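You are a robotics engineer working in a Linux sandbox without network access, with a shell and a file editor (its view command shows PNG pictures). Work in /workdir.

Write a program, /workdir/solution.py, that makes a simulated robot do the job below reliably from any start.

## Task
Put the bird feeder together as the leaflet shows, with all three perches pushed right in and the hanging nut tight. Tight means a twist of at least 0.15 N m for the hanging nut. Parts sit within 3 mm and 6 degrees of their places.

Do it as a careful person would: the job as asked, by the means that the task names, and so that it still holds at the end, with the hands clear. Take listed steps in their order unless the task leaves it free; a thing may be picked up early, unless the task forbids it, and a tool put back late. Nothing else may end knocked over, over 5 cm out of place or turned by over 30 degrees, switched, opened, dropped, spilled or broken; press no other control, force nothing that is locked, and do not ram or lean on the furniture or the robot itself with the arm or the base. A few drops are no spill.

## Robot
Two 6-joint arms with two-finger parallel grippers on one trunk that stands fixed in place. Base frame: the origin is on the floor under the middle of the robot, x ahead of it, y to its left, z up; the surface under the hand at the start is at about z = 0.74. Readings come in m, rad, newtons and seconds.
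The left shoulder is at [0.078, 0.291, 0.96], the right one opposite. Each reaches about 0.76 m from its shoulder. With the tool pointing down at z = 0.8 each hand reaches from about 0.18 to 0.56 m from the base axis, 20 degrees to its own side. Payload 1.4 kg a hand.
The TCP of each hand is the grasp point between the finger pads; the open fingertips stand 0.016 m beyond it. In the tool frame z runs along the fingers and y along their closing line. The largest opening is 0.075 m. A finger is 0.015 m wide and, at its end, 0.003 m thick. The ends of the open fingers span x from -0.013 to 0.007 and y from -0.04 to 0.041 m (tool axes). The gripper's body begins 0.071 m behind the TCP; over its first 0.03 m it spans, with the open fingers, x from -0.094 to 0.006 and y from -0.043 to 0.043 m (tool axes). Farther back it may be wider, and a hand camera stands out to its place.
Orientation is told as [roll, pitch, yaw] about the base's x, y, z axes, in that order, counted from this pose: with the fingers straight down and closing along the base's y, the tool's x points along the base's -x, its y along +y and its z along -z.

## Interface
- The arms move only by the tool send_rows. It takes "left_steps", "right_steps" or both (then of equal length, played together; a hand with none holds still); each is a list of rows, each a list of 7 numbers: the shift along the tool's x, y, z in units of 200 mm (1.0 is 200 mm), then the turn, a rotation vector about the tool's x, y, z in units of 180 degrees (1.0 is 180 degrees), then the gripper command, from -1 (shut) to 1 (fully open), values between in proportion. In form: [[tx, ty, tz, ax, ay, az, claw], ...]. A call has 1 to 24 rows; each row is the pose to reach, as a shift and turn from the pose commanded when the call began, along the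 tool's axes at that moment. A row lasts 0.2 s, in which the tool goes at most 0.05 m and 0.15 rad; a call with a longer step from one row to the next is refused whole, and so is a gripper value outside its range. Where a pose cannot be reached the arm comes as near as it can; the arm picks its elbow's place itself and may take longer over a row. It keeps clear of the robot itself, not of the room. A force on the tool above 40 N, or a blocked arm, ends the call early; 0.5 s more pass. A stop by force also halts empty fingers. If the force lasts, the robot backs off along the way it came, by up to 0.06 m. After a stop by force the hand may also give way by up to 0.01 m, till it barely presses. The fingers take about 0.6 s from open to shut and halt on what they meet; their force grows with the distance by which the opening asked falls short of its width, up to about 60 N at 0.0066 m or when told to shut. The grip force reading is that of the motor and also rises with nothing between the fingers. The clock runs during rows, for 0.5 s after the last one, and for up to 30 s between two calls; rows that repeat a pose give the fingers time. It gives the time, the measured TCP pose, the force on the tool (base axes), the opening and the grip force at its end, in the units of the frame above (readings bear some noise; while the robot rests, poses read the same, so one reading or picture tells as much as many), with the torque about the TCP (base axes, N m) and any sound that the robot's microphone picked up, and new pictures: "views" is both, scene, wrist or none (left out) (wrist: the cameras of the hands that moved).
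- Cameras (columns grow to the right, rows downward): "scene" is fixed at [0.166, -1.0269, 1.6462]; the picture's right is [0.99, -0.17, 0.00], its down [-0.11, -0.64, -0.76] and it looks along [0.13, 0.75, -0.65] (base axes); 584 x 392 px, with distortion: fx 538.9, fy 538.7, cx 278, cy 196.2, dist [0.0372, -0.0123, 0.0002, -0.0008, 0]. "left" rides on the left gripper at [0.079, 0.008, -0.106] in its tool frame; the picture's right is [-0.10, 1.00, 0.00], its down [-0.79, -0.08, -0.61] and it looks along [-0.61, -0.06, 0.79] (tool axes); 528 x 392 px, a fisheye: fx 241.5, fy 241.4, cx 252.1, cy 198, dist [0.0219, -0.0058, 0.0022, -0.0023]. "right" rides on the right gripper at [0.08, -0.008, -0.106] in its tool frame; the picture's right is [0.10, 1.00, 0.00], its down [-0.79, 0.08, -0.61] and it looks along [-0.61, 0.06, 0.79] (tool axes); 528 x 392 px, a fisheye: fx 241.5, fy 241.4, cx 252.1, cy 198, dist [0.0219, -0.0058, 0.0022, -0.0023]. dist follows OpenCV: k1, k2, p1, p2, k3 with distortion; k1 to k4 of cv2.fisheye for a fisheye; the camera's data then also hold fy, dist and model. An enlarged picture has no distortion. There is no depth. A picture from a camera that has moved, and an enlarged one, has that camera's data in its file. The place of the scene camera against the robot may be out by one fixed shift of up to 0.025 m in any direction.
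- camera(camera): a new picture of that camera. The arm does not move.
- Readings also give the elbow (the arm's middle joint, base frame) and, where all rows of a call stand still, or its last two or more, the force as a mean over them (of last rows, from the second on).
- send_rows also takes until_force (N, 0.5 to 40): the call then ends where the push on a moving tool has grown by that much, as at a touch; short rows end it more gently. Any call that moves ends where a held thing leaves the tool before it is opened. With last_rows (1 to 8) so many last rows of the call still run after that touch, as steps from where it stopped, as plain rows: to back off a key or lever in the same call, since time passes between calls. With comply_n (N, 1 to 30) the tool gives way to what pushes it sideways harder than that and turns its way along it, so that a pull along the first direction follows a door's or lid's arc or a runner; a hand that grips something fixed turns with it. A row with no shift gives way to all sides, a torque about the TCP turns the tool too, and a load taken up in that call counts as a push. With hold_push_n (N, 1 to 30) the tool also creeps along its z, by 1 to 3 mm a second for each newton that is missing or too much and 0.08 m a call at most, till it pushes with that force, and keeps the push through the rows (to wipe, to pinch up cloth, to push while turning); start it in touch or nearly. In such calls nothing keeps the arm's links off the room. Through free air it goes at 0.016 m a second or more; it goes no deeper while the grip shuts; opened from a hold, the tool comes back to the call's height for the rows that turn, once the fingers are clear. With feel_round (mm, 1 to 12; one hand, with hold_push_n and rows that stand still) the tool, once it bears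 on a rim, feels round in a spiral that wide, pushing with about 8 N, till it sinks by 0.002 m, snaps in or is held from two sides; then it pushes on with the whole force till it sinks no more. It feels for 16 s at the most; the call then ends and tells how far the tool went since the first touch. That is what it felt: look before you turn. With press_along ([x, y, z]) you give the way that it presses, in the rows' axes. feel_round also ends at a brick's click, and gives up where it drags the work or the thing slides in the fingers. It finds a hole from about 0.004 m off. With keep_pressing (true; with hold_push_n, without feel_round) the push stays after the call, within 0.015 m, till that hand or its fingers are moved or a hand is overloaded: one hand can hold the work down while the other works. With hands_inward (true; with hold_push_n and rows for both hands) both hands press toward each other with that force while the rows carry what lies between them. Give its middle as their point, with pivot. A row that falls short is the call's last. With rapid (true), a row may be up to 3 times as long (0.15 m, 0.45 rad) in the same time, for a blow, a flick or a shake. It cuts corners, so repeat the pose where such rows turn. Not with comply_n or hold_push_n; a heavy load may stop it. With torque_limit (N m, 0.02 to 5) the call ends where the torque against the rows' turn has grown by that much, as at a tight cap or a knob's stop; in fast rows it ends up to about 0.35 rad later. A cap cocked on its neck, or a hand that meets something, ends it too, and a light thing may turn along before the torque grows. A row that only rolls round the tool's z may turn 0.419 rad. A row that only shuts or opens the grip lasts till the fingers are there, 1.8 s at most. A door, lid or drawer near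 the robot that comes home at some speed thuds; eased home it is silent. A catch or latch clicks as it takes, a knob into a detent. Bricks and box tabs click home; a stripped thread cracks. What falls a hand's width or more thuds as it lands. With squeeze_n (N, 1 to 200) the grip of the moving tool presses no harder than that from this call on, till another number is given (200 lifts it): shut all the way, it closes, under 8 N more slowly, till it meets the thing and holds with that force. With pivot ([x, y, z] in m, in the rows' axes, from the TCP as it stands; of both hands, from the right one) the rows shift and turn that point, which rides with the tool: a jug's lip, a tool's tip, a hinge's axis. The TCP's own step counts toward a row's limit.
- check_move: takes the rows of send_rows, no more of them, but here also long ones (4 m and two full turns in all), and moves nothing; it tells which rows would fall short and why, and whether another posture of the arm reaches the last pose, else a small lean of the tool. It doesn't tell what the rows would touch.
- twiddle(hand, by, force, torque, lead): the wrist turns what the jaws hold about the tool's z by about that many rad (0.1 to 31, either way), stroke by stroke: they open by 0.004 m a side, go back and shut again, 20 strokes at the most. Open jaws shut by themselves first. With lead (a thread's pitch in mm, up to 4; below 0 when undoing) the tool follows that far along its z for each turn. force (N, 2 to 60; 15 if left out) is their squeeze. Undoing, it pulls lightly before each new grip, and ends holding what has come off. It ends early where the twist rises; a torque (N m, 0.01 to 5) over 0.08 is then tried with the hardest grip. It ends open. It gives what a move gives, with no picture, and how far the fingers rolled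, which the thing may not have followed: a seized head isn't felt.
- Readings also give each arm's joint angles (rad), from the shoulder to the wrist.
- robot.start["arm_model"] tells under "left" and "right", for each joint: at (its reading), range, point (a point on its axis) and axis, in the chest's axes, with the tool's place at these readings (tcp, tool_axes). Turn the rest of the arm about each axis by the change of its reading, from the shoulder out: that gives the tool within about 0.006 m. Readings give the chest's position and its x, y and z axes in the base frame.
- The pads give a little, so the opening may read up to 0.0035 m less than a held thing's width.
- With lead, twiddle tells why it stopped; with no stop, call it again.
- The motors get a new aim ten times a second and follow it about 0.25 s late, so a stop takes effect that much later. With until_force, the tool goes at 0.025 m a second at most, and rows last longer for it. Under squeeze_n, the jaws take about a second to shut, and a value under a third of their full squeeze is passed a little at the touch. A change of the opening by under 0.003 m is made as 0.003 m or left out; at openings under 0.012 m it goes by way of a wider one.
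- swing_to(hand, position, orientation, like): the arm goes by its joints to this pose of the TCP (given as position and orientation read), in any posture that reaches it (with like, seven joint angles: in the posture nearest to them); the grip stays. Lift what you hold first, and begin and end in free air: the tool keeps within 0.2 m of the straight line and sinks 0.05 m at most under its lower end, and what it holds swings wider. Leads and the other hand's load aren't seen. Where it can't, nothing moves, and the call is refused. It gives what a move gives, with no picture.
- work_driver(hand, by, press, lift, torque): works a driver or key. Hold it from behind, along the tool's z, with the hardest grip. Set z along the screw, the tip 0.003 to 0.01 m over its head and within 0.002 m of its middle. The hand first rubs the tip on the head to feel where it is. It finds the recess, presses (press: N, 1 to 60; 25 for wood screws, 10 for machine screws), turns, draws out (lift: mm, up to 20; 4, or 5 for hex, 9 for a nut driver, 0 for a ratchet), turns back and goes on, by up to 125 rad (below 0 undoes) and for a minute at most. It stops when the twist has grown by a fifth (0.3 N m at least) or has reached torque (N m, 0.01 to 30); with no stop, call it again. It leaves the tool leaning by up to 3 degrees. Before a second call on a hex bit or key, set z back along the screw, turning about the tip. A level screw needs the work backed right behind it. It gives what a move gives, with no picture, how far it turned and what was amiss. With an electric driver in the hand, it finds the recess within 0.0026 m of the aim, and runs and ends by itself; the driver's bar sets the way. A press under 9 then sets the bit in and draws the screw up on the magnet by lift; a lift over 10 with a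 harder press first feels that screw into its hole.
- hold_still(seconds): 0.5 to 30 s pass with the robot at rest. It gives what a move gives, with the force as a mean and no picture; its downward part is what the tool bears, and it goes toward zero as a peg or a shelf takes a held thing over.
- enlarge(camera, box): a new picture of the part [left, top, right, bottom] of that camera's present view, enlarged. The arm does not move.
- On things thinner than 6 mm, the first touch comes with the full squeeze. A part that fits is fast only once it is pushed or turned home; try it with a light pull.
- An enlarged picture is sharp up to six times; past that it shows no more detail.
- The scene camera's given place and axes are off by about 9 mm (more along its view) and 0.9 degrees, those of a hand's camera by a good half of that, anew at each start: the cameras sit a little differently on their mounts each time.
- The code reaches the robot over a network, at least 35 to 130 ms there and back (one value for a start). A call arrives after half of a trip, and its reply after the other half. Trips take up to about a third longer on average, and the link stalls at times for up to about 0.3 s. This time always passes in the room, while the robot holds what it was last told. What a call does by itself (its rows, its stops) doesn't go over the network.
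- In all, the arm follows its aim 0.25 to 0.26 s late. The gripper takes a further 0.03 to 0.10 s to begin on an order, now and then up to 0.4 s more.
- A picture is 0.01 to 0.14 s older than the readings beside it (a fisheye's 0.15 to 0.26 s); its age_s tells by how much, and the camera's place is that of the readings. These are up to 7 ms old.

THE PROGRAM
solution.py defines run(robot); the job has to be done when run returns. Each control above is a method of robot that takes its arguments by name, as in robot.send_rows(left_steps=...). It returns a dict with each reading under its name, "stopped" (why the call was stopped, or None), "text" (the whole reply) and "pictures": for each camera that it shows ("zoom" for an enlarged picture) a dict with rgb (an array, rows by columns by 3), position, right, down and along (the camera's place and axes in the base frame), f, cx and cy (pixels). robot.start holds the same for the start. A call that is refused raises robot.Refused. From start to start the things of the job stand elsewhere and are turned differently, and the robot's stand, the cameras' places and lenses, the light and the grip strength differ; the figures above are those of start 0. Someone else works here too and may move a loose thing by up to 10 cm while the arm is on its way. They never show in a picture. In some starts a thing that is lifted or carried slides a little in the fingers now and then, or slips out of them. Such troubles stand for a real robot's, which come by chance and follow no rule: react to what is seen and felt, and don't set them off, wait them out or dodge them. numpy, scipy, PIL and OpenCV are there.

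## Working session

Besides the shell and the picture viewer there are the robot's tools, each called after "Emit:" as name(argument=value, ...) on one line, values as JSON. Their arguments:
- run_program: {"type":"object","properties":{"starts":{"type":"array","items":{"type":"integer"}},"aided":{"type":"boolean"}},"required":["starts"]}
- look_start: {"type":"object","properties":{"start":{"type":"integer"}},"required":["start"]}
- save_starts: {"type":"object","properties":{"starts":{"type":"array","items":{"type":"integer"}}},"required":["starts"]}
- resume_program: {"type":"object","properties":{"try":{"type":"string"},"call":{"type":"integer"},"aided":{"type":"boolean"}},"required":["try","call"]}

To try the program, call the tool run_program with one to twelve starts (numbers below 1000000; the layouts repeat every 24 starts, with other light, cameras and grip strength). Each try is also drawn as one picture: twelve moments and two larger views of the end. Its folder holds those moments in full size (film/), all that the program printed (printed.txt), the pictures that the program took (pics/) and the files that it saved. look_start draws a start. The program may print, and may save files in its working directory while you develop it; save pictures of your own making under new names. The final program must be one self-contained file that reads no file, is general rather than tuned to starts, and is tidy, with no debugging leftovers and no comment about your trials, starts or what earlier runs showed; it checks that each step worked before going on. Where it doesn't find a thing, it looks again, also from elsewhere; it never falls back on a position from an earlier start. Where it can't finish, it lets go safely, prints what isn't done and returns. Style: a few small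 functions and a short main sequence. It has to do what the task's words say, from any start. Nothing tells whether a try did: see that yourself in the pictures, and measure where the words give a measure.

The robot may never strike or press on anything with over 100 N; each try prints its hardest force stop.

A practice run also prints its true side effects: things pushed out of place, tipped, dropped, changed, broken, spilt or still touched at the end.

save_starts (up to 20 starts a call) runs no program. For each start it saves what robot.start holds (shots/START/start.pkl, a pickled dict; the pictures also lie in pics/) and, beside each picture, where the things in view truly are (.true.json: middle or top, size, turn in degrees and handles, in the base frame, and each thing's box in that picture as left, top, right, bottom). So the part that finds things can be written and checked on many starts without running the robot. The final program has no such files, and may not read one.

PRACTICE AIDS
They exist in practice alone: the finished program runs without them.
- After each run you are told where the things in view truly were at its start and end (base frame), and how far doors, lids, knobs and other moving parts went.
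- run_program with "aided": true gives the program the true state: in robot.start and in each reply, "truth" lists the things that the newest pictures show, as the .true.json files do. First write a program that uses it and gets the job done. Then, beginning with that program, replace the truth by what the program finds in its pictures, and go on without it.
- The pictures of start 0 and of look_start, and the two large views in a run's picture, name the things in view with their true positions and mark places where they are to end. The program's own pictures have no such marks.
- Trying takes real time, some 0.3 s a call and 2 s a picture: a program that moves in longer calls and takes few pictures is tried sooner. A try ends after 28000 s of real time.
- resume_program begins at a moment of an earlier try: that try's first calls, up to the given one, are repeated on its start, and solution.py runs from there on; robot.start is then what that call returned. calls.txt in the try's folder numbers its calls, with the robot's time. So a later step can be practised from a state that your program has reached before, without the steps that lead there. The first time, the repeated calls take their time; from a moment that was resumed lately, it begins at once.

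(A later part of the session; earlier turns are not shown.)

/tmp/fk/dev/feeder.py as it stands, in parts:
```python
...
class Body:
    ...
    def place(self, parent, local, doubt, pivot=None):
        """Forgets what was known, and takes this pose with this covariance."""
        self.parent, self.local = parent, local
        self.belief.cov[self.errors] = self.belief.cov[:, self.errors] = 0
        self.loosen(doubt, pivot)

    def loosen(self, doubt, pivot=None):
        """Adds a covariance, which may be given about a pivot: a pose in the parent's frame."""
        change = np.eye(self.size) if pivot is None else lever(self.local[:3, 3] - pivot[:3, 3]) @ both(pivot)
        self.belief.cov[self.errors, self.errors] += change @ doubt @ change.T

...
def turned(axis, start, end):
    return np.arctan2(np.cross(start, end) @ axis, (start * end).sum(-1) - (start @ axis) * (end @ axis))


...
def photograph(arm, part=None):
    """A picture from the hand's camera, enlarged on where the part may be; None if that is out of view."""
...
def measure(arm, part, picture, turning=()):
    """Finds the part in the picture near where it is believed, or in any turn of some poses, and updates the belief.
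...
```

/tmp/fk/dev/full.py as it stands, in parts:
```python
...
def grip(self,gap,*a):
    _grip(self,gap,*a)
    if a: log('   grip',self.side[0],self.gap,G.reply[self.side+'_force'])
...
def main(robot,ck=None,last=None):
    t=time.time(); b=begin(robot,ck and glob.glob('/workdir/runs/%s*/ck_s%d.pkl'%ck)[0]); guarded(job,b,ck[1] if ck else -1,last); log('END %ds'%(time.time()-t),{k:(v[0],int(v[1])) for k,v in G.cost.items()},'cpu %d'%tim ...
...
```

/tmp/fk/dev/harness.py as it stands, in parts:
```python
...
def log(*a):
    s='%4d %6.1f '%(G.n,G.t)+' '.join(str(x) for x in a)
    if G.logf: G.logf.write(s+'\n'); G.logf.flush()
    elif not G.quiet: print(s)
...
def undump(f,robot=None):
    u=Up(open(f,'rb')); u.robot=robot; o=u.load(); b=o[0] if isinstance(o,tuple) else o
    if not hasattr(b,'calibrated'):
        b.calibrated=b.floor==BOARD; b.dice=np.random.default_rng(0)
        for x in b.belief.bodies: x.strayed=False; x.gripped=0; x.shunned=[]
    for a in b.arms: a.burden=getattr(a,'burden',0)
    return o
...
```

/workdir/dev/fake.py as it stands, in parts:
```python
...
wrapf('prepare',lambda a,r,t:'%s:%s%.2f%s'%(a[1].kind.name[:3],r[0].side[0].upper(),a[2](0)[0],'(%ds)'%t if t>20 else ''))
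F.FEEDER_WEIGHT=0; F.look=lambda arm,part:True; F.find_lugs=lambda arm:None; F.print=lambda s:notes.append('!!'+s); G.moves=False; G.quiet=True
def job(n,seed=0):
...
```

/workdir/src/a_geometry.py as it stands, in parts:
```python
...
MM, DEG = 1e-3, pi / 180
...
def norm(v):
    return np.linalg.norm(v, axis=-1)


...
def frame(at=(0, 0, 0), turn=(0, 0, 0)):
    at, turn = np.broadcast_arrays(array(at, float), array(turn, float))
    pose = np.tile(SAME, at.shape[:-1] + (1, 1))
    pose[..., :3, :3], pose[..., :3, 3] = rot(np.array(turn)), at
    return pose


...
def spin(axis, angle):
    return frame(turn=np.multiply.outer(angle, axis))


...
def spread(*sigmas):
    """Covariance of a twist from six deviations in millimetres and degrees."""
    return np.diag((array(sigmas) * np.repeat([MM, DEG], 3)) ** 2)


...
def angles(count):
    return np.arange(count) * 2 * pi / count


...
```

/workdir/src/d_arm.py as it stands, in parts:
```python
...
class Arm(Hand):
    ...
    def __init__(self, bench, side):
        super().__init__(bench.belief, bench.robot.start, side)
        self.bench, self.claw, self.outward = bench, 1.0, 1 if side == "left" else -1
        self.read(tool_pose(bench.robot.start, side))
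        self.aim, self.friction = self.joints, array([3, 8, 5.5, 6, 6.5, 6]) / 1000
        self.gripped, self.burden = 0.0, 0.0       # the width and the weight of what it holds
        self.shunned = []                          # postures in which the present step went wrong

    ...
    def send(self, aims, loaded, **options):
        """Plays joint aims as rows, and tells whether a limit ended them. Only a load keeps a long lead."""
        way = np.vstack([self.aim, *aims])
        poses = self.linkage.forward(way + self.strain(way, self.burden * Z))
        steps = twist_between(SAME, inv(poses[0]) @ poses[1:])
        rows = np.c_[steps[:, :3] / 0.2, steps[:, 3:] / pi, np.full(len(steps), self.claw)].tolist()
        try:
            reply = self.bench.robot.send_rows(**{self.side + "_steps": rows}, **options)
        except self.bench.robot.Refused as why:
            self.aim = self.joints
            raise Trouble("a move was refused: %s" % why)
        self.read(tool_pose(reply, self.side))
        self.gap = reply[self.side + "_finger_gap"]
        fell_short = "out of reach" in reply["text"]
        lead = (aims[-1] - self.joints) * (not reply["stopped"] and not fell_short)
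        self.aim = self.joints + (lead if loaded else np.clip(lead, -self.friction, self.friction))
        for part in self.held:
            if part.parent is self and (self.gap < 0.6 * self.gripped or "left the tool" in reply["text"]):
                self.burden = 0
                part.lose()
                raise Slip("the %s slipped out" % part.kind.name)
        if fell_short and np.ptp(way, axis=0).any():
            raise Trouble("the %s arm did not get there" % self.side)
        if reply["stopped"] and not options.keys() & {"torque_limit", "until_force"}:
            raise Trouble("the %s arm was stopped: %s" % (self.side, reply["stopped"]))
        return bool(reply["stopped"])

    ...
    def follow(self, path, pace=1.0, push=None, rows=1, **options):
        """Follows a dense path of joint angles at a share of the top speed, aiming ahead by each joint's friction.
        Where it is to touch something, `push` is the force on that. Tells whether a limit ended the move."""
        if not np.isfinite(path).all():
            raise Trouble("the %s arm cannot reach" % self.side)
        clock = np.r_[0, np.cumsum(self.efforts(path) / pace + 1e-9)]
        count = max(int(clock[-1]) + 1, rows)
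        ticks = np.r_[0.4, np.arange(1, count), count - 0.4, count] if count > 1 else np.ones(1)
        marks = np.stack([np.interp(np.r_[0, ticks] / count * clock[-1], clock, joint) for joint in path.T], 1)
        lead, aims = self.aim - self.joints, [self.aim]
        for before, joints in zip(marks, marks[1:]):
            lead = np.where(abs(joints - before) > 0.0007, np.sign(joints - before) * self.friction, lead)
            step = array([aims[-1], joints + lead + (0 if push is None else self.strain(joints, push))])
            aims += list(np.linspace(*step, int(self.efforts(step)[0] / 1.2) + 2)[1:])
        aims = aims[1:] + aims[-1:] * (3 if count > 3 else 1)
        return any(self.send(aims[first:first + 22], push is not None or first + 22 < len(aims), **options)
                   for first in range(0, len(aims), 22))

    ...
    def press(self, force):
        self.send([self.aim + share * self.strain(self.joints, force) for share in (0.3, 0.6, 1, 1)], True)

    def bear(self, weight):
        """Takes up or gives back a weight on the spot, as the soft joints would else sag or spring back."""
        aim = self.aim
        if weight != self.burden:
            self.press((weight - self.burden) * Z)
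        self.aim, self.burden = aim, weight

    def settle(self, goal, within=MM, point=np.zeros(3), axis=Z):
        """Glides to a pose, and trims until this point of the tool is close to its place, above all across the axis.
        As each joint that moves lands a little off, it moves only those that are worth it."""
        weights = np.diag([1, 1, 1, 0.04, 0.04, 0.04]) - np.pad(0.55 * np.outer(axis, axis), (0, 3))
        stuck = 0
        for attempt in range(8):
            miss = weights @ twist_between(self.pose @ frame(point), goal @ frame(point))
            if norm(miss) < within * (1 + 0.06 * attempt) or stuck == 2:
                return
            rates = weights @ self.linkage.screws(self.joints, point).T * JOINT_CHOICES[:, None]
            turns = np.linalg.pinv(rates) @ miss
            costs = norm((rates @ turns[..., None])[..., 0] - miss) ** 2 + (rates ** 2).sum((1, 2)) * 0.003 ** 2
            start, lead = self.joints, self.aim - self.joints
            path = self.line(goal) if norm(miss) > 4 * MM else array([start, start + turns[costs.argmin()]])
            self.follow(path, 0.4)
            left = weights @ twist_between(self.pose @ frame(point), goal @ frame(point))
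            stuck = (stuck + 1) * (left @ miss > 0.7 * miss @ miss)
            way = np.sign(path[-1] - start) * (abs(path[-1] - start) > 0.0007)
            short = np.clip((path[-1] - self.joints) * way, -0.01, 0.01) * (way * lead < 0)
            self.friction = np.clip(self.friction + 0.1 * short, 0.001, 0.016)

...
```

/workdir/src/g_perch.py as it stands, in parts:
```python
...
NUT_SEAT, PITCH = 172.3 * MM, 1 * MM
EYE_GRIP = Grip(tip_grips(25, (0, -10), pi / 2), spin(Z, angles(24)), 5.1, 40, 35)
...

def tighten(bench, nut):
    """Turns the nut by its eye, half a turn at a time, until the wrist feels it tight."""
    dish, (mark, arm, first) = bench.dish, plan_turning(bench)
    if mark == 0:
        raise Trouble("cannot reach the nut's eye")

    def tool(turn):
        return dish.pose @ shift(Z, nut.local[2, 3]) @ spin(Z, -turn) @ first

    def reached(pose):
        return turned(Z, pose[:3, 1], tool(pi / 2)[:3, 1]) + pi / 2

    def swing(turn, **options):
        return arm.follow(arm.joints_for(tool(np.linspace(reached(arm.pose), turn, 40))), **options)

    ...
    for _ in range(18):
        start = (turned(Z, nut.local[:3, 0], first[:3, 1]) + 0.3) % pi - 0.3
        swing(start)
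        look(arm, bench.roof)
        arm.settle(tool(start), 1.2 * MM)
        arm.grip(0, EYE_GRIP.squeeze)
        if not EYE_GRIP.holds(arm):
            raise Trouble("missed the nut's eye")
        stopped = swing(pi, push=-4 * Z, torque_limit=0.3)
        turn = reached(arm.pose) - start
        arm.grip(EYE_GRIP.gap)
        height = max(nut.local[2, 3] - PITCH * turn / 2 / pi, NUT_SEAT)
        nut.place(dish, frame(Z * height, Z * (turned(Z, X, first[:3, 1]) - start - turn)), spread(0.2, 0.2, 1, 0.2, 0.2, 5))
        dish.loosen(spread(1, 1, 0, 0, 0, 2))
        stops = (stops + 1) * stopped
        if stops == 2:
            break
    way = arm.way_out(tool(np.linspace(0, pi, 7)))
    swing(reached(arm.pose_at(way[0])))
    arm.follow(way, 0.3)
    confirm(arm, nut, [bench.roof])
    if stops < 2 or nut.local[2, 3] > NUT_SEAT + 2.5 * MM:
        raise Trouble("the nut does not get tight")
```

```bash
cd /workdir; python3 - <<'E'
import sys; sys.path.insert(0,'dev'); from ed import *
sub('d_arm.py',
'''        self.gap = reply[self.side + "_finger_gap"]
''','''        self.gap, self.force = reply[self.side + "_finger_gap"], reply[self.side + "_force"] + self.burden * Z
''',
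'''        self.shunned = []  ''','''        self.force = np.zeros(3)                   # on the tool, beyond that weight
        self.shunned = []  ''',
'''    def bear(self, weight):
        """Takes up or gives back a weight on the spot, as the soft joints would else sag or spring back."""
        aim = self.aim
        if weight != self.burden:
            self.press((weight - self.burden) * Z)
        self.aim, self.burden = aim, weight
''','''    def rebalance(self, force):
        """Adds this force for good, without moving."""
        aim = self.aim
        self.press(force)
        self.aim = aim

    def bear(self, weight):
        """Takes up or gives back a weight on the spot, as the soft joints would else sag or spring back."""
        if weight != self.burden:
            self.rebalance((weight - self.burden) * Z)
        self.burden = weight
''',
'''        As each joint that moves lands a little off, it moves only those that are worth it."""''',
'''        As each joint that moves lands a little off, it moves only those that are worth it.
        Where it meets something firm, it eases off and stays."""''',
'''            self.follow(path, 0.4)
            left =''','''            self.follow(path, 0.4)
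            if norm(self.force) > 12:
                return self.rebalance(0.8 * self.force)
            left =''',
'''[0] / 1.2) + 2)''','''[0] / 1.15) + 2)''')
sub('g_perch.py','''def tighten(bench, nut):
    """Turns the nut by its eye, half a turn at a time, until the wrist feels it tight."""
''','''def follow_feeder(arm):
    """Finds by the perches how far the feeder has been turned clockwise, short of a third of a turn."""
    dish, before, picture = arm.bench.dish, arm.bench.dish.local, photograph(arm)
    dish.loosen(spread(1, 1, 0, 0, 0, 3))
    for perch in arm.bench.perches:
        perch.loosen(spread(0, 0, 0.7, 0, 0, 0))
    for dish.local in before @ spin(Z, -angles(30)[:10]):
        if any(measure(arm, perch, picture) for perch in arm.bench.perches):
            return turned(Z, dish.local[:3, 0], before[:3, 0])
    dish.local = before
    return 0.0


def tighten(bench, nut):
    """Turns the nut by its eye, half a turn at a time, until the wrist feels it tight or the heavy feeder
    turns along; then bears that out, pressing the feeder down harder."""
''',
'''        stopped = swing(pi, push=-4 * Z, torque_limit=0.3)
        turn = reached(arm.pose) - start
        arm.grip(EYE_GRIP.gap)
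        height = max(nut.local[2, 3] - PITCH * turn / 2 / pi, NUT_SEAT)
        nut.place(dish, frame(Z * height, Z * (turned(Z, X, first[:3, 1]) - start - turn)), spread(0.2, 0.2, 1, 0.2, 0.2, 5))
        dish.loosen(spread(1, 1, 0, 0, 0, 2))
        stops = (stops + 1) * stopped
''','''        stopped = swing(min(pi, start + 0.7) if stops else pi, push=-(10 if stops else 4) * Z, torque_limit=0.3)
        turn = reached(arm.pose) - start
        arm.grip(EYE_GRIP.gap)
        dragged = follow_feeder(arm)
        first, height = spin(Z, dragged) @ first, max(nut.local[2, 3] - PITCH * turn / 2 / pi, NUT_SEAT)
        nut.place(dish, frame(Z * height, Z * (turned(Z, X, first[:3, 1]) - start - turn)), spread(0.2, 0.2, 1, 0.2, 0.2, 5))
        stops = (stops + 1) * (stopped or dragged > 20 * DEG)
''')
E
python3 build.py; grep -n 'def angles' -A3 src/a_geometry.py; sed -i "s/for a in b.arms: a.burden=getattr(a,'burden',0)/for a in b.arms: a.burden=getattr(a,'burden',0); a.force=np.zeros(3)/" dev/harness.py
sed -i 's/F.find_lugs=lambda arm:None;/F.find_lugs=lambda arm:None; F.follow_feeder=lambda arm:0.;/' dev/fake.py
cat >> dev/full.py <<'E'
_ff=F.follow_feeder
def ff(arm):
    t=time.time(); r=_ff(arm); log('   dragged %.1f  %.1fs'%(r/DEG,time.time()-t)); return r
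F.follow_feeder=ff
E
grep MARK runs/078_start63/log.txt | tail -5; cut -c1-300 /tmp/fk/a.txt | tail -5
```

```text
114:def angles(count):
115-    return np.arange(count) * 2 * pi / count
116-
117-
 483  819.5 MARK s6 call 483
 527  880.3 MARK s7 call 527
 569  945.9 MARK s8 call 569
 717 1293.4 MARK s9 call 717
 763 1348.5 MARK end call 763
12 [cone>0.25,-0.06] con:R0.41 col:L0.39 per:R0.27 per:L0.17 [dish>0.34,-0.01] per:R0.25 tub:L1.00 roo:R0.75 [nut>0.44,-0.28] nut:R0.41 turn:0.82 | 339 calls 32s
13 con:R0.36 [dish>0.38,0.06] col:L0.52 per:R0.46 [dish>0.42,0.18] per:R0.46(22s) [dish>0.42,0.15] per:R0.46 tub:L1.00 [dish>0.38,-0.02] roo:R0.71 [nut>0.53,-0.21] nut:R0.41 turn:0.53 | 367 calls 74s
14 [tube>0.35,0.09] con:L0.24 col:L0.41 per:R0.45 per:L0.34 [dish>0.46,0.09] per:R0.45 tub:L1.00 [dish>0.37,0.05] roo:R0.71 nut:R0.22 turn:0.68 | 336 calls 39s
16 con:L0.38 col:L0.55 per:R0.20 [dish>0.42,0.14] per:R0.20(21s) per:R0.20 tub:L1.00 roo:L0.71 [nut>0.38,-0.04] nut:L0.41 turn:0.25 | 319 calls 41s
18 [dish>0.33,0.12] con:L0.37 col:L0.30 per:R0.45 per:L0.24 [dish>0.37,0.10] per:R0.45 tub:L1.00 roo:L0.75 [nut>0.43,-0.13] nut:R0.41 turn:0.41 | 346 calls 35s
```

```bash
cd /workdir; cat > solution.py <<'E'
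import sys; sys.path.insert(0,'/workdir/dev')
import full
def run(robot): full.main(robot,('078_start63',8))
E
```

```text
(no output)
```

Emit:
resume_program(try="078_start63", call=569, aided=true)

```text
start 63: the program ran to its end; ended at 1378 s after 210 calls; force stops 1, the hardest at 40 N; side effects: none; picture: runs/080_start63/film.png
truly, at the start (base frame, m): feeder dish middle [0.308, 0.05, 0.84], turned -149.0 degrees; seed cone middle [0.349, 0.195, 0.762], turned 143.0 degrees; port collar middle [0.255, 0.396, 0.778], turned -104.0 degrees; perch middle [0.261, -0.15, 0.763], turned -90.0 degrees; perch middle [0.261, -0.21, 0.763], turned -90.0 degrees; perch middle [0.262, -0.27, 0.763], turned -90.0 degrees; seed tube middle [0.377, 0.405, 0.791], turned 144.0 degrees; feeder roof middle [0.38, -0.227, 0.765], turned -166.0 degrees; hanging nut middle [0.42, -0.369, 0.758], turned 162.0 degrees; bird feeder parts board middle [0.328, 0.021, 0.751], turned -90.0 degrees; bird feeder leaflet middle [0.653, -0.008, 0.873], turned -79.0 degrees
truly, at the end (base frame, m): feeder dish middle [0.309, 0.058, 0.84], turned 128.0 degrees; port collar middle [0.31, 0.049, 0.792], turned 8.0 degrees; perch middle [0.319, -0.01, 0.784], turned -176.0 degrees; perch middle [0.363, 0.098, 0.785], turned 124.0 degrees; perch middle [0.246, 0.082, 0.785], turned -108.0 degrees; seed tube middle [0.31, 0.058, 0.855], turned -100.0 degrees; feeder roof middle [0.309, 0.058, 0.905], turned -138.0 degrees; hanging nut middle [0.309, 0.058, 0.943], turned -55.0 degrees; sponge middle [0.485, -0.655, 0.896]; bird feeder parts board middle [0.328, 0.021, 0.751], turned -90.0 degrees; coffee bean beaker middle [0.34, -0.75, 0.92],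 turned 90.0 degrees
```

```bash
cd /workdir; grep 'dragged\|reply\|force\|perch out\|truth\|END\|!!' runs/080*/log.txt | cut -c1-200 | head -40; awk '$1>=700 && $1<=735' runs/080*/log.txt | grep see | cut -c1-120 | head -50
```

```text
 588  984.2    dragged 0.5  1.8s
 598 1006.4    dragged -0.4  1.1s
 608 1028.4    dragged 0.3  1.1s
 617 1049.7    dragged -0.3  1.2s
 627 1071.9    dragged -0.3  1.2s
 636 1093.1    dragged 0.1  1.0s
 647 1117.0    dragged -0.2  1.1s
 657 1139.3    dragged -0.5  1.0s
 667 1161.8    dragged -0.1  1.1s
 678 1185.1    dragged 0.2  1.1s
 689 1209.0    dragged -0.2  1.1s
 699 1231.7    dragged -0.0  1.2s
 709 1254.7    dragged 0.1  1.1s
 715 1273.7   reply send_rows stopped in row 17 (left hand): the torque grew by the amount asked; the commanded pose is now the measured one ['stopped in row 17 (left hand): the torque grew by the amo
 715 1273.7    force l [0.8, -0.3, 0.0] [0.0, 0.05, 0.11]
 717 1275.1    dragged 82.9  4.2s
 723 1285.9   reply send_rows stopped in row 4 (left hand): the torque grew by the amount asked; the commanded pose is now the measured one ['stopped in row 4 (left hand): the torque grew by the amoun
 723 1285.9    force l [0.1, -0.8, 0.4] [-0.01, 0.09, 0.05]
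 725 1287.2    dragged 0.8  1.1s
 730 1293.9    truth [('dish', 0.0, 0, 0), ('coll', 9.1, 13, 0), ('perc', 68.6, 24, 94), ('perc', 67.4, 25, 94), ('roof', 0.0, 139, 0), ('nut', 0.0, 172, 0)]
 745 1322.7    perch out 1.3
 746 1322.7    truth [('dish', 0.0, 0, 0), ('coll', 9.1, 13, 0), ('perc', 68.7, 25, 94), ('perc', 68.6, 24, 94), ('perc', 67.4, 25, 94), ('tube', 1.0, 63, 0), ('roof', 0.0, 139, 0), ('nut', 0.0, 172, 
 760 1345.8    perch out 0.4
 761 1345.8    truth [('dish', 0.0, 0, 0), ('coll', 9.1, 13, 0), ('perc', 67.2, 25, 94), ('perc', 67.4, 25, 94), ('tube', 1.0, 63, 0), ('roof', 0.0, 139, 0), ('nut', 0.0, 172, 0)]
 776 1373.0    perch out 0.6
 777 1373.0    truth [('dish', 0.0, 0, 0), ('coll', 9.1, 13, 0), ('perc', 67.2, 25, 94), ('perc', 67.4, 25, 94), ('tube', 1.0, 63, 0), ('roof', 0.0, 139, 0), ('nut', 0.0, 172, 0)]
 779 1377.6    truth [('dish', 0.0, 0, 0), ('coll', 9.1, 13, 0), ('perc', 67.2, 25, 94), ('perc', 67.4, 25, 94), ('tube', 1.0, 63, 0), ('roof', 0.0, 139, 0), ('nut', 0.0, 172, 0)]
 779 1377.6 END 1072s {'send_rows': (154, 992), 'enlarge': (36, 36), 'camera': (20, 19)} cpu 25
 702 1239.6 see L roof ok agree 0.84 chi 0.4 size 200 [ 0.4  0.2 -0.   0.  -0.1 -0. ] 0.2s
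 709 1254.7 see L perch ok agree 0.92 chi 0.2 size 42 [-0.8 -0.3 -0.  -0.   0.1 -0.1] 0.1s
 712 1262.6 see L roof ok agree 0.83 chi 0.6 size 200 [ 0.8  0.1 -0.3  0.  -0.1 -0. ] 0.3s
 717 1275.1 see L perch NO agree 0.00 chi 1.7 size 31 [-1.5  1.7 -1.2  0.1  0.3  1.5] 0.1s
 717 1275.1 see L perch NO agree 0.08 chi 0.4 size 43 [ 1.2  0.3  0.2  0.  -0.  -1.6] 0.2s
 717 1275.1 see L perch NO agree 0.00 chi 0.5 size 32 [ 1.4 -0.1 -0.4  0.  -0.   1.7] 0.1s
 717 1275.1 see L perch NO agree 0.00 chi 0.0 size 31 [0. 0. 0. 0. 0. 0.] 0.1s
 717 1275.1 see L perch NO agree 0.19 chi 0.1 size 42 [ 0.6  0.4  0.2  0.  -0.  -1. ] 0.2s
 717 1275.1 see L perch NO agree 0.00 chi 15.9 size 33 [ 7.7 -4.   0.2 -0.1 -0.2 10.7] 0.1s
 717 1275.1 see L perch NO agree 0.00 chi 0.0 size 30 [0. 0. 0. 0. 0. 0.] 0.1s
 717 1275.1 see L perch NO agree 0.20 chi 0.4 size 42 [ 1.1  0.6  0.1  0.  -0.  -1.6] 0.2s
 717 1275.1 see L perch NO agree 0.07 chi 0.1 size 34 [-0.4  0.6 -0.3  0.  -0.  -0.8] 0.1s
 717 1275.1 see L perch NO agree 0.00 chi 0.0 size 29 [0. 0. 0. 0. 0. 0.] 0.1s
 717 1275.1 see L perch NO agree 0.10 chi 0.1 size 41 [-0.6 -0.1 -0.1  0.   0.   0.6] 0.2s
 717 1275.1 see L perch NO agree 0.07 chi 0.1 size 36 [-0.3  0.5 -0.2  0.  -0.  -0.7] 0.1s
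 717 1275.1 see L perch NO agree 0.00 chi 0.0 size 29 [0. 0. 0. 0. 0. 0.] 0.1s
 717 1275.1 see L perch NO agree 0.14 chi 0.3 size 39 [-0.6 -0.7  0.2 -0.1  0.   0.7] 0.1s
 717 1275.1 see L perch NO agree 0.10 chi 0.1 size 37 [-0.3  0.5 -0.2  0.   0.  -0.5] 0.1s
 717 1275.1 see L perch NO agree 0.00 chi 0.0 size 29 [0. 0. 0. 0. 0. 0.] 0.1s
 717 1275.1 see L perch NO agree 0.09 chi 2.2 size 38 [ 2.8 -1.5  1.  -0.  -0.1 -4.1] 0.1s
 717 1275.1 see L perch NO agree 0.11 chi 0.3 size 38 [-0.9  0.6 -0.3  0.   0.1 -0.4] 0.1s
 717 1275.1 see L perch NO agree 0.00 chi 0.0 size 29 [0. 0. 0. 0. 0. 0.] 0.1s
 717 1275.1 see L perch NO agree 0.42 chi 5.5 size 36 [ 3.8 -2.2  1.6  0.2 -0.3 -6.9] 0.1s
 717 1275.1 see L perch ok agree 0.81 chi 15.2 size 40 [  1.5   8.7  -0.8   0.2  -0.1 -11.1] 0.1s
 719 1279.3 see L roof ok agree 0.91 chi 6.4 size 200 [-0.1  2.3  0.1 -0.1  0.2  1.5] 0.2s
 725 1287.2 see L perch NO agree 0.00 chi 0.0 size 30 [0. 0. 0. 0. 0. 0.] 0.1s
 725 1287.2 see L perch ok agree 0.96 chi 0.3 size 36 [ 0.4  0.2  0.1  0.1 -0.1 -1. ] 0.1s
 728 1293.9 see L roof ok agree 0.84 chi 5.9 size 200 [ 1.1  3.1 -0.6  0.1  0.  -0.7] 0.3s
 729 1293.9 see L nut ok agree 0.62 chi 7.8 size 191 [-0.2  0.8 -1.1 -0.1  0.2  2.2] 0.6s
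 733 1300.2 see L dish ok agree 0.88 chi 2.3 size 200 [-2.2  1.5  0.1  0.1  0.1  0.4] 0.5s
```

Emit:
run_program(starts=[65,32,47,27,46,36], aided=true)

```text
start 65: the program ran to its end; ended at 1493 s after 845 calls; force stops 0; side effects: none; picture: runs/081_start65/film.png
truly, at the start (base frame, m): feeder dish middle [0.35, -0.005, 0.84], turned -22.0 degrees; seed cone middle [0.235, 0.237, 0.762], turned -46.0 degrees; port collar middle [0.376, 0.194, 0.778], turned 0.0 degrees; perch middle [0.271, -0.165, 0.763], turned -90.0 degrees; perch middle [0.271, -0.225, 0.763], turned -90.0 degrees; perch middle [0.271, -0.285, 0.763], turned -90.0 degrees; seed tube middle [0.312, 0.357, 0.791], turned 167.0 degrees; feeder roof middle [0.443, -0.196, 0.765], turned -131.0 degrees; hanging nut middle [0.373, -0.318, 0.758], turned 144.0 degrees; bird feeder parts board middle [0.34, 0.005, 0.751], turned -90.0 degrees; bird feeder leaflet middle [0.653, 0.018, 0.873], turned -87.0 degrees
truly, at the end (base frame, m): feeder dish middle [0.338, -0.03, 0.84], turned 22.0 degrees; port collar middle [0.342, -0.024, 0.792], turned 143.0 degrees; perch middle [0.362, -0.093, 0.785], turned 23.0 degrees; perch middle [0.27, -0.022, 0.785], turned -92.0 degrees; perch middle [0.378, 0.022, 0.785], turned 142.0 degrees; seed tube middle [0.337, -0.031, 0.855], turned -63.0 degrees; feeder roof middle [0.337, -0.03, 0.905], turned -59.0 degrees; hanging nut middle [0.338, -0.03, 0.943], turned 98.0 degrees; sponge middle [0.485, -0.655, 0.896]; bird feeder parts board middle [0.34, 0.005, 0.751], turned -90.0 degrees; coffee bean beaker middle [0.34, -0.75, 0.92], turned 90.0 degrees
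238 trouble: the dish slipped out
332 trouble: the dish slipped out
412 trouble: the tube slipped out
735 trouble: a perch does not go right in
748 trouble: a perch does not go right in
778 trouble: a perch does not go right in
795 trouble: a perch does not go right in
809 trouble: a perch does not go right in

start 32: the program ran to its end; ended at 1232 s after 719 calls; force stops 0; side effects: none; picture: runs/081_start32/film.png
truly, at the start (base frame, m): feeder dish middle [0.407, -0.002, 0.84], turned -90.0 degrees; seed cone middle [0.361, 0.169, 0.762], turned 133.0 degrees; port collar middle [0.288, 0.284, 0.778], turned 103.0 degrees; perch middle [0.319, -0.173, 0.763], turned -90.0 degrees; perch middle [0.32, -0.233, 0.763], turned -90.0 degrees; perch middle [0.32, -0.293, 0.763], turned -90.0 degrees; seed tube middle [0.474, 0.31, 0.791], turned 110.0 degrees; feeder roof middle [0.245, 0.015, 0.765], turned -120.0 degrees; hanging nut middle [0.525, -0.381, 0.758], turned 7.0 degrees; bird feeder parts board middle [0.387, -0.002, 0.751], turned -90.0 degrees; bird feeder leaflet middle [0.709, 0.048, 0.873], turned -95.0 degrees
truly, at the end (base frame, m): feeder dish middle [0.476, 0.293, 0.84], turned 27.0 degrees; port collar middle [0.48, 0.284, 0.792], turned 27.0 degrees; perch middle [0.507, 0.232, 0.785], turned 27.0 degrees; perch middle [0.409, 0.296, 0.785], turned -90.0 degrees; perch middle [0.512, 0.349, 0.785], turned 147.0 degrees; seed tube middle [0.476, 0.292, 0.855], turned 131.0 degrees; feeder roof middle [0.477, 0.293, 0.905], turned -65.0 degrees; hanging nut middle [0.476, 0.293, 0.943], turned 85.0 degrees; bird feeder parts board middle [0.387, -0.002, 0.751], turned -90.0 degrees; sponge middle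 [0.535, -0.655, 0.896]; coffee bean beaker middle [0.39, -0.75, 0.92], turned 90.0 degrees
142 trouble: the collar slipped out
685 trouble: a perch does not go right in

start 47: the program ran to its end; ended at 1256 s after 763 calls; force stops 0; side effects: none; picture: runs/081_start47/film.png
truly, at the start (base frame, m): feeder dish middle [0.499, -0.073, 0.84], turned 88.0 degrees; seed cone middle [0.388, 0.226, 0.762], turned 97.0 degrees; port collar middle [0.531, 0.145, 0.778], turned -156.0 degrees; perch middle [0.421, -0.215, 0.763], turned -90.0 degrees; perch middle [0.421, -0.275, 0.763], turned -90.0 degrees; perch middle [0.421, -0.335, 0.763], turned -90.0 degrees; seed tube middle [0.356, 0.112, 0.791], turned 63.0 degrees; feeder roof middle [0.59, -0.286, 0.765], turned 31.0 degrees; hanging nut middle [0.592, -0.423, 0.758], turned -65.0 degrees; bird feeder parts board middle [0.49, -0.045, 0.751], turned -90.0 degrees
truly, at the end (base frame, m): feeder dish middle [0.376, -0.121, 0.84], turned -129.0 degrees; seed cone middle [0.375, -0.122, 0.776], turned -22.0 degrees; port collar middle [0.37, -0.116, 0.792], turned -129.0 degrees; perch middle [0.367, -0.188, 0.785], turned -7.0 degrees; perch middle [0.439, -0.098, 0.785], turned 109.0 degrees; perch middle [0.324, -0.08, 0.785], turned -127.0 degrees; seed tube middle [0.376, -0.122, 0.855], turned -114.0 degrees; feeder roof middle [0.376, -0.122, 0.905], turned 86.0 degrees; hanging nut middle [0.376, -0.121, 0.943], turned 20.0 degrees; bird feeder parts board middle [0.49, -0.045, 0.751], turned -90.0 degrees

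start 27: the program ran to its end; ended at 1293 s after 797 calls; force stops 0; side effects: none; picture: runs/081_start27/film.png
truly, at the start (base frame, m): feeder dish middle [0.39, -0.004, 0.84], turned 7.0 degrees; seed cone middle [0.362, 0.273, 0.762], turned -144.0 degrees; port collar middle [0.452, 0.471, 0.778], turned -168.0 degrees; perch middle [0.41, -0.11, 0.763], turned -91.0 degrees; perch middle [0.409, -0.17, 0.763], turned -91.0 degrees; perch middle [0.408, -0.23, 0.763], turned -91.0 degrees; seed tube middle [0.508, 0.332, 0.791], turned -131.0 degrees; feeder roof middle [0.574, -0.097, 0.765], turned 131.0 degrees; hanging nut middle [0.582, -0.3, 0.758], turned 124.0 degrees; coffee bean beaker middle [0.49, -0.7, 0.92], turned 90.0 degrees; bird feeder parts board middle [0.481, 0.059, 0.751], turned -91.0 degrees; sponge middle [0.635, -0.605, 0.896]
truly, at the end (base frame, m): feeder dish middle [0.384, 0.125, 0.84], turned 122.0 degrees; port collar middle [0.385, 0.117, 0.792], turned 2.0 degrees; perch middle [0.441, 0.161, 0.785], turned 120.0 degrees; perch middle [0.387, 0.058, 0.785], turned 2.0 degrees; perch middle [0.325, 0.156, 0.785], turned -116.0 degrees; seed tube middle [0.384, 0.125, 0.855], turned 141.0 degrees; feeder roof middle [0.383, 0.125, 0.905], turned 23.0 degrees; hanging nut middle [0.384, 0.125, 0.943], turned -48.0 degrees; bird feeder parts board middle [0.481, 0.059, 0.751], turned -91.0 degrees; coffee bean beaker middle [0.49, -0.7, 0.92], turned 90.0 degrees; sponge middle [0.635, -0.605, 0.896]
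476 trouble: lost the nut
503 trouble: lost the nut

start 46: the program ran to its end; ended at 164 s after 135 calls; force stops 0; side effects: none; picture: runs/081_start46/film.png
truly, at the start (base frame, m): feeder dish middle [0.339, -0.063, 0.84], turned 82.0 degrees; seed cone middle [0.212, 0.014, 0.76], turned 100.0 degrees; port collar middle [0.496, 0.055, 0.778], turned 115.0 degrees; perch middle [0.321, -0.265, 0.763], turned -90.0 degrees; perch middle [0.321, -0.325, 0.763], turned -90.0 degrees; perch middle [0.321, -0.385, 0.763], turned -90.0 degrees; seed tube middle [0.468, 0.177, 0.791], turned 33.0 degrees; feeder roof middle [0.456, -0.315, 0.765], turned 41.0 degrees; hanging nut middle [0.381, -0.425, 0.758], turned -79.0 degrees; bird feeder parts board middle [0.39, -0.095, 0.751], turned -90.0 degrees; bird feeder leaflet middle [0.694, 0.003, 0.873], turned -87.0 degrees
truly, at the end (base frame, m): feeder dish middle [0.339, -0.063, 0.84], turned 82.0 degrees; seed cone middle [0.212, 0.014, 0.76], turned 100.0 degrees; port collar middle [0.496, 0.055, 0.778], turned 115.0 degrees; perch middle [0.321, -0.265, 0.763], turned -90.0 degrees; perch middle [0.321, -0.325, 0.763], turned -90.0 degrees; perch middle [0.321, -0.385, 0.763], turned -90.0 degrees; seed tube middle [0.468, 0.177, 0.791], turned 33.0 degrees; feeder roof middle [0.456, -0.315, 0.765], turned 41.0 degrees; hanging nut middle [0.381, -0.425, 0.758], turned -79.0 degrees; bird feeder parts board middle [0.39, -0.095, 0.751], turned -90.0 degrees
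79 trouble: cannot pick up the fallen cone
88 trouble: cannot pick up the fallen cone
97 trouble: cannot pick up the fallen cone
106 trouble: cannot pick up the fallen cone
115 trouble: cannot pick up the fallen cone
124 trouble: cannot pick up the fallen cone
133 trouble: cannot pick up the fallen cone
134 not done: cone

start 36: the program ran to its end; ended at 1398 s after 821 calls; force stops 0; side effects: none; picture: runs/081_start36/film.png
truly, at the start (base frame, m): feeder dish middle [0.385, 0.001, 0.84], turned 12.0 degrees; seed cone middle [0.211, -0.152, 0.76], turned -88.0 degrees; port collar middle [0.47, 0.154, 0.778], turned 164.0 degrees; perch middle [0.321, -0.215, 0.763], turned -90.0 degrees; perch middle [0.321, -0.275, 0.763], turned -90.0 degrees; perch middle [0.321, -0.335, 0.763], turned -90.0 degrees; seed tube middle [0.225, 0.007, 0.791], turned 72.0 degrees; feeder roof middle [0.493, -0.262, 0.765], turned 153.0 degrees; hanging nut middle [0.529, -0.416, 0.758], turned 57.0 degrees; bird feeder parts board middle [0.39, -0.045, 0.751], turned -90.0 degrees
truly, at the end (base frame, m): feeder dish middle [0.429, 0.11, 0.84], turned 129.0 degrees; port collar middle [0.422, 0.113, 0.792], turned -111.0 degrees; perch middle [0.481, 0.152, 0.785], turned 127.0 degrees; perch middle [0.44, 0.043, 0.785], turned 6.0 degrees; perch middle [0.366, 0.133, 0.785], turned -106.0 degrees; seed tube middle [0.43, 0.11, 0.855], turned -108.0 degrees; feeder roof middle [0.43, 0.11, 0.905], turned -164.0 degrees; hanging nut middle [0.429, 0.11, 0.943], turned 12.0 degrees; bird feeder parts board middle [0.39, -0.045, 0.751], turned -90.0 degrees; sponge middle [0.535, -0.705, 0.896]
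501 trouble: lost the nut
525 trouble: lost the nut
```

```bash
cd /workdir; tail -n 20 /tmp/mon.txt; ps aux | head -n 30; ls runs | tail -n 20; wc -l src/*.py; cat sum.sh
```

```text
03:46:40 891 3.33 6 147188 python3.13 139788 python3.13 138228 python3.13
03:48:40 892 1.86 6 189144 python3.13 171212 python3.13 162984 python3.13
03:50:40 940 0.72 6 175776 python3.13 172684 python3.13 171276 python3.13
03:52:40 917 0.73 6 177784 python3.13 174804 python3.13 166268 python3.13
03:54:40 935 0.34 6 177792 python3.13 174812 python3.13 172544 python3.13
03:56:40 1004 0.79 6 195308 python3.13 193960 python3.13 183860 python3.13
03:58:40 988 0.72 6 186156 python3.13 183888 python3.13 182760 python3.13
04:00:40 998 0.44 6 186620 python3.13 184412 python3.13 183324 python3.13
04:02:40 947 0.77 6 186628 python3.13 184420 python3.13 182704 python3.13
04:04:40 1002 0.92 6 207776 python3.13 193812 python3.13 182704 python3.13
04:06:40 1005 1.10 6 207960 python3.13 191632 python3.13 184836 python3.13
04:08:40 1031 0.80 6 208020 python3.13 207964 python3.13 191652 python3.13
04:10:40 1014 0.27 6 207980 python3.13 191664 python3.13 179044 python3.13
04:12:40 1025 0.07 6 207980 python3.13 191672 python3.13 179044 python3.13
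04:14:40 1029 0.01 6 207988 python3.13 191672 python3.13 179044 python3.13
04:16:40 1033 0.08 6 207988 python3.13 191676 python3.13 179048 python3.13
04:18:40 915 0.22 6 207988 python3.13 191676 python3.13 176528 python3.13
04:20:40 782 0.26 6 207988 python3.13 191676 python3.13 176528 python3.13
04:22:40 491 0.31 6 191680 python3.13 27448 python3.13 16780 python3.13
04:24:40 475 0.07 6 191684 python3.13 27448 python3.13 16512 python3.13
USER       PID %CPU %MEM    VSZ   RSS TTY      STAT START   TIME COMMAND
root         1  0.1  0.3  64040 12976 ?        S<Ll Dec28   2:10 /process_api --firecracker-init --addr 0.0.0.0:2024 --max-ws-buffer-size 32768 --block-local-connections --log-vsock-port 5002 --control-vsock-port 5001 --listen-vsock-port 2024 --tcp-readiness-only --auth-required
root         2  0.0  0.0      0     0 ?        S    Dec28   0:00 [kthreadd]
root         3  0.0  0.0      0     0 ?        S    Dec28   0:00 [pool_workqueue_release]
root         4  0.0  0.0      0     0 ?        I<   Dec28   0:00 [kworker/R-rcu_gp]
root         5  0.0  0.0      0     0 ?        I<   Dec28   0:00 [kworker/R-sync_wq]
root         6  0.0  0.0      0     0 ?        I<   Dec28   0:00 [kworker/R-kvfree_rcu_reclaim]
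root         7  0.0  0.0      0     0 ?        I<   Dec28   0:00 [kworker/R-slub_flushwq]
root         8  0.0  0.0      0     0 ?        I<   Dec28   0:00 [kworker/R-netns]
root        10  0.0  0.0      0     0 ?        I<   Dec28   0:00 [kworker/0:0H-kblockd]
root        13  0.0  0.0      0     0 ?        I<   Dec28   0:00 [kworker/R-mm_percpu_wq]
root        14  0.0  0.0      0     0 ?        S    Dec28   0:00 [ksoftirqd/0]
root        15  0.0  0.0      0     0 ?        I    Dec28   0:06 [rcu_preempt]
root        16  0.0  0.0      0     0 ?        S    Dec28   0:00 [rcu_exp_par_gp_kthread_worker/0]
root        17  0.0  0.0      0     0 ?        S    Dec28   0:00 [rcu_exp_gp_kthread_worker]
root        18  0.0  0.0      0     0 ?        S    Dec28   0:01 [migration/0]
root        19  0.0  0.0      0     0 ?        I<   Dec28   0:00 [kworker/R-vmap_drain]
root        20  0.0  0.0      0     0 ?        I<   Dec28   0:00 [kworker/R-vmap_drain_helpers]
root        21  0.0  0.0      0     0 ?        S    Dec28   0:00 [cpuhp/0]
root        22  0.0  0.0      0     0 ?        S    Dec28   0:00 [cpuhp/1]
root        23  0.0  0.0      0     0 ?        S    Dec28   0:01 [migration/1]
root        24  0.0  0.0      0     0 ?        S    Dec28   0:00 [ksoftirqd/1]
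root        26  0.0  0.0      0     0 ?        I<   Dec28   0:00 [kworker/1:0H-kblockd]
root        27  0.0  0.0      0     0 ?        S    Dec28   0:00 [kdevtmpfs]
root        28  0.0  0.0      0     0 ?        I<   Dec28   0:00 [kworker/R-inet_frag_wq]
root        29  0.0  0.0      0     0 ?        I    Dec28   0:00 [rcu_tasks_kthread]
root        30  0.0  0.0      0     0 ?        I    Dec28   0:00 [rcu_tasks_rude_kthread]
root        31  0.0  0.0      0     0 ?        I<   Dec28   0:00 [kworker/R-cgroup_pidlist_destroy]
root        32  0.0  0.0      0     0 ?        S    Dec28   0:00 [kauditd]
root        33  0.0  0.0      0     0 ?        S<   Dec28   0:00 [pr/ttyS0]
071_start38
072_start38
073_start38
074_start38
075_start35
076_start43
076_start59
077_start39
077_start41
077_start61
078_start44
078_start63
079_start63
080_start63
081_start27
081_start32
081_start36
081_start46
081_start47
081_start65
   286 src/a_geometry.py
   235 src/b_belief.py
   230 src/c_vision.py
   321 src/d_arm.py
   341 src/e_look.py
   297 src/f_handle.py
   265 src/g_perch.py
    70 src/h_job.py
  2045 total
#!/bin/bash
# sum.sh RUNPREFIX : the steps and troubles of a run
for p in "$@"; do for d in /workdir/runs/$p*; do echo "== $(basename $d)"; grep -E '!!|at \[|perch out|> plan|set_down|sweep \[.[a-z]|REFUSED|reply|END|Error|check_not|force|sink failed' $d/log.txt | grep -v "None \['stops so far" | awk '{$2=""; k=$3 $4 $5 $6 $7; if(k!=p || $3!="reply")print; p=k}' | cut -c1-${W:-150} | head -${N:-45}; grep truth $d/log.txt | tail -1 | cut -c1-330; done; done
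```

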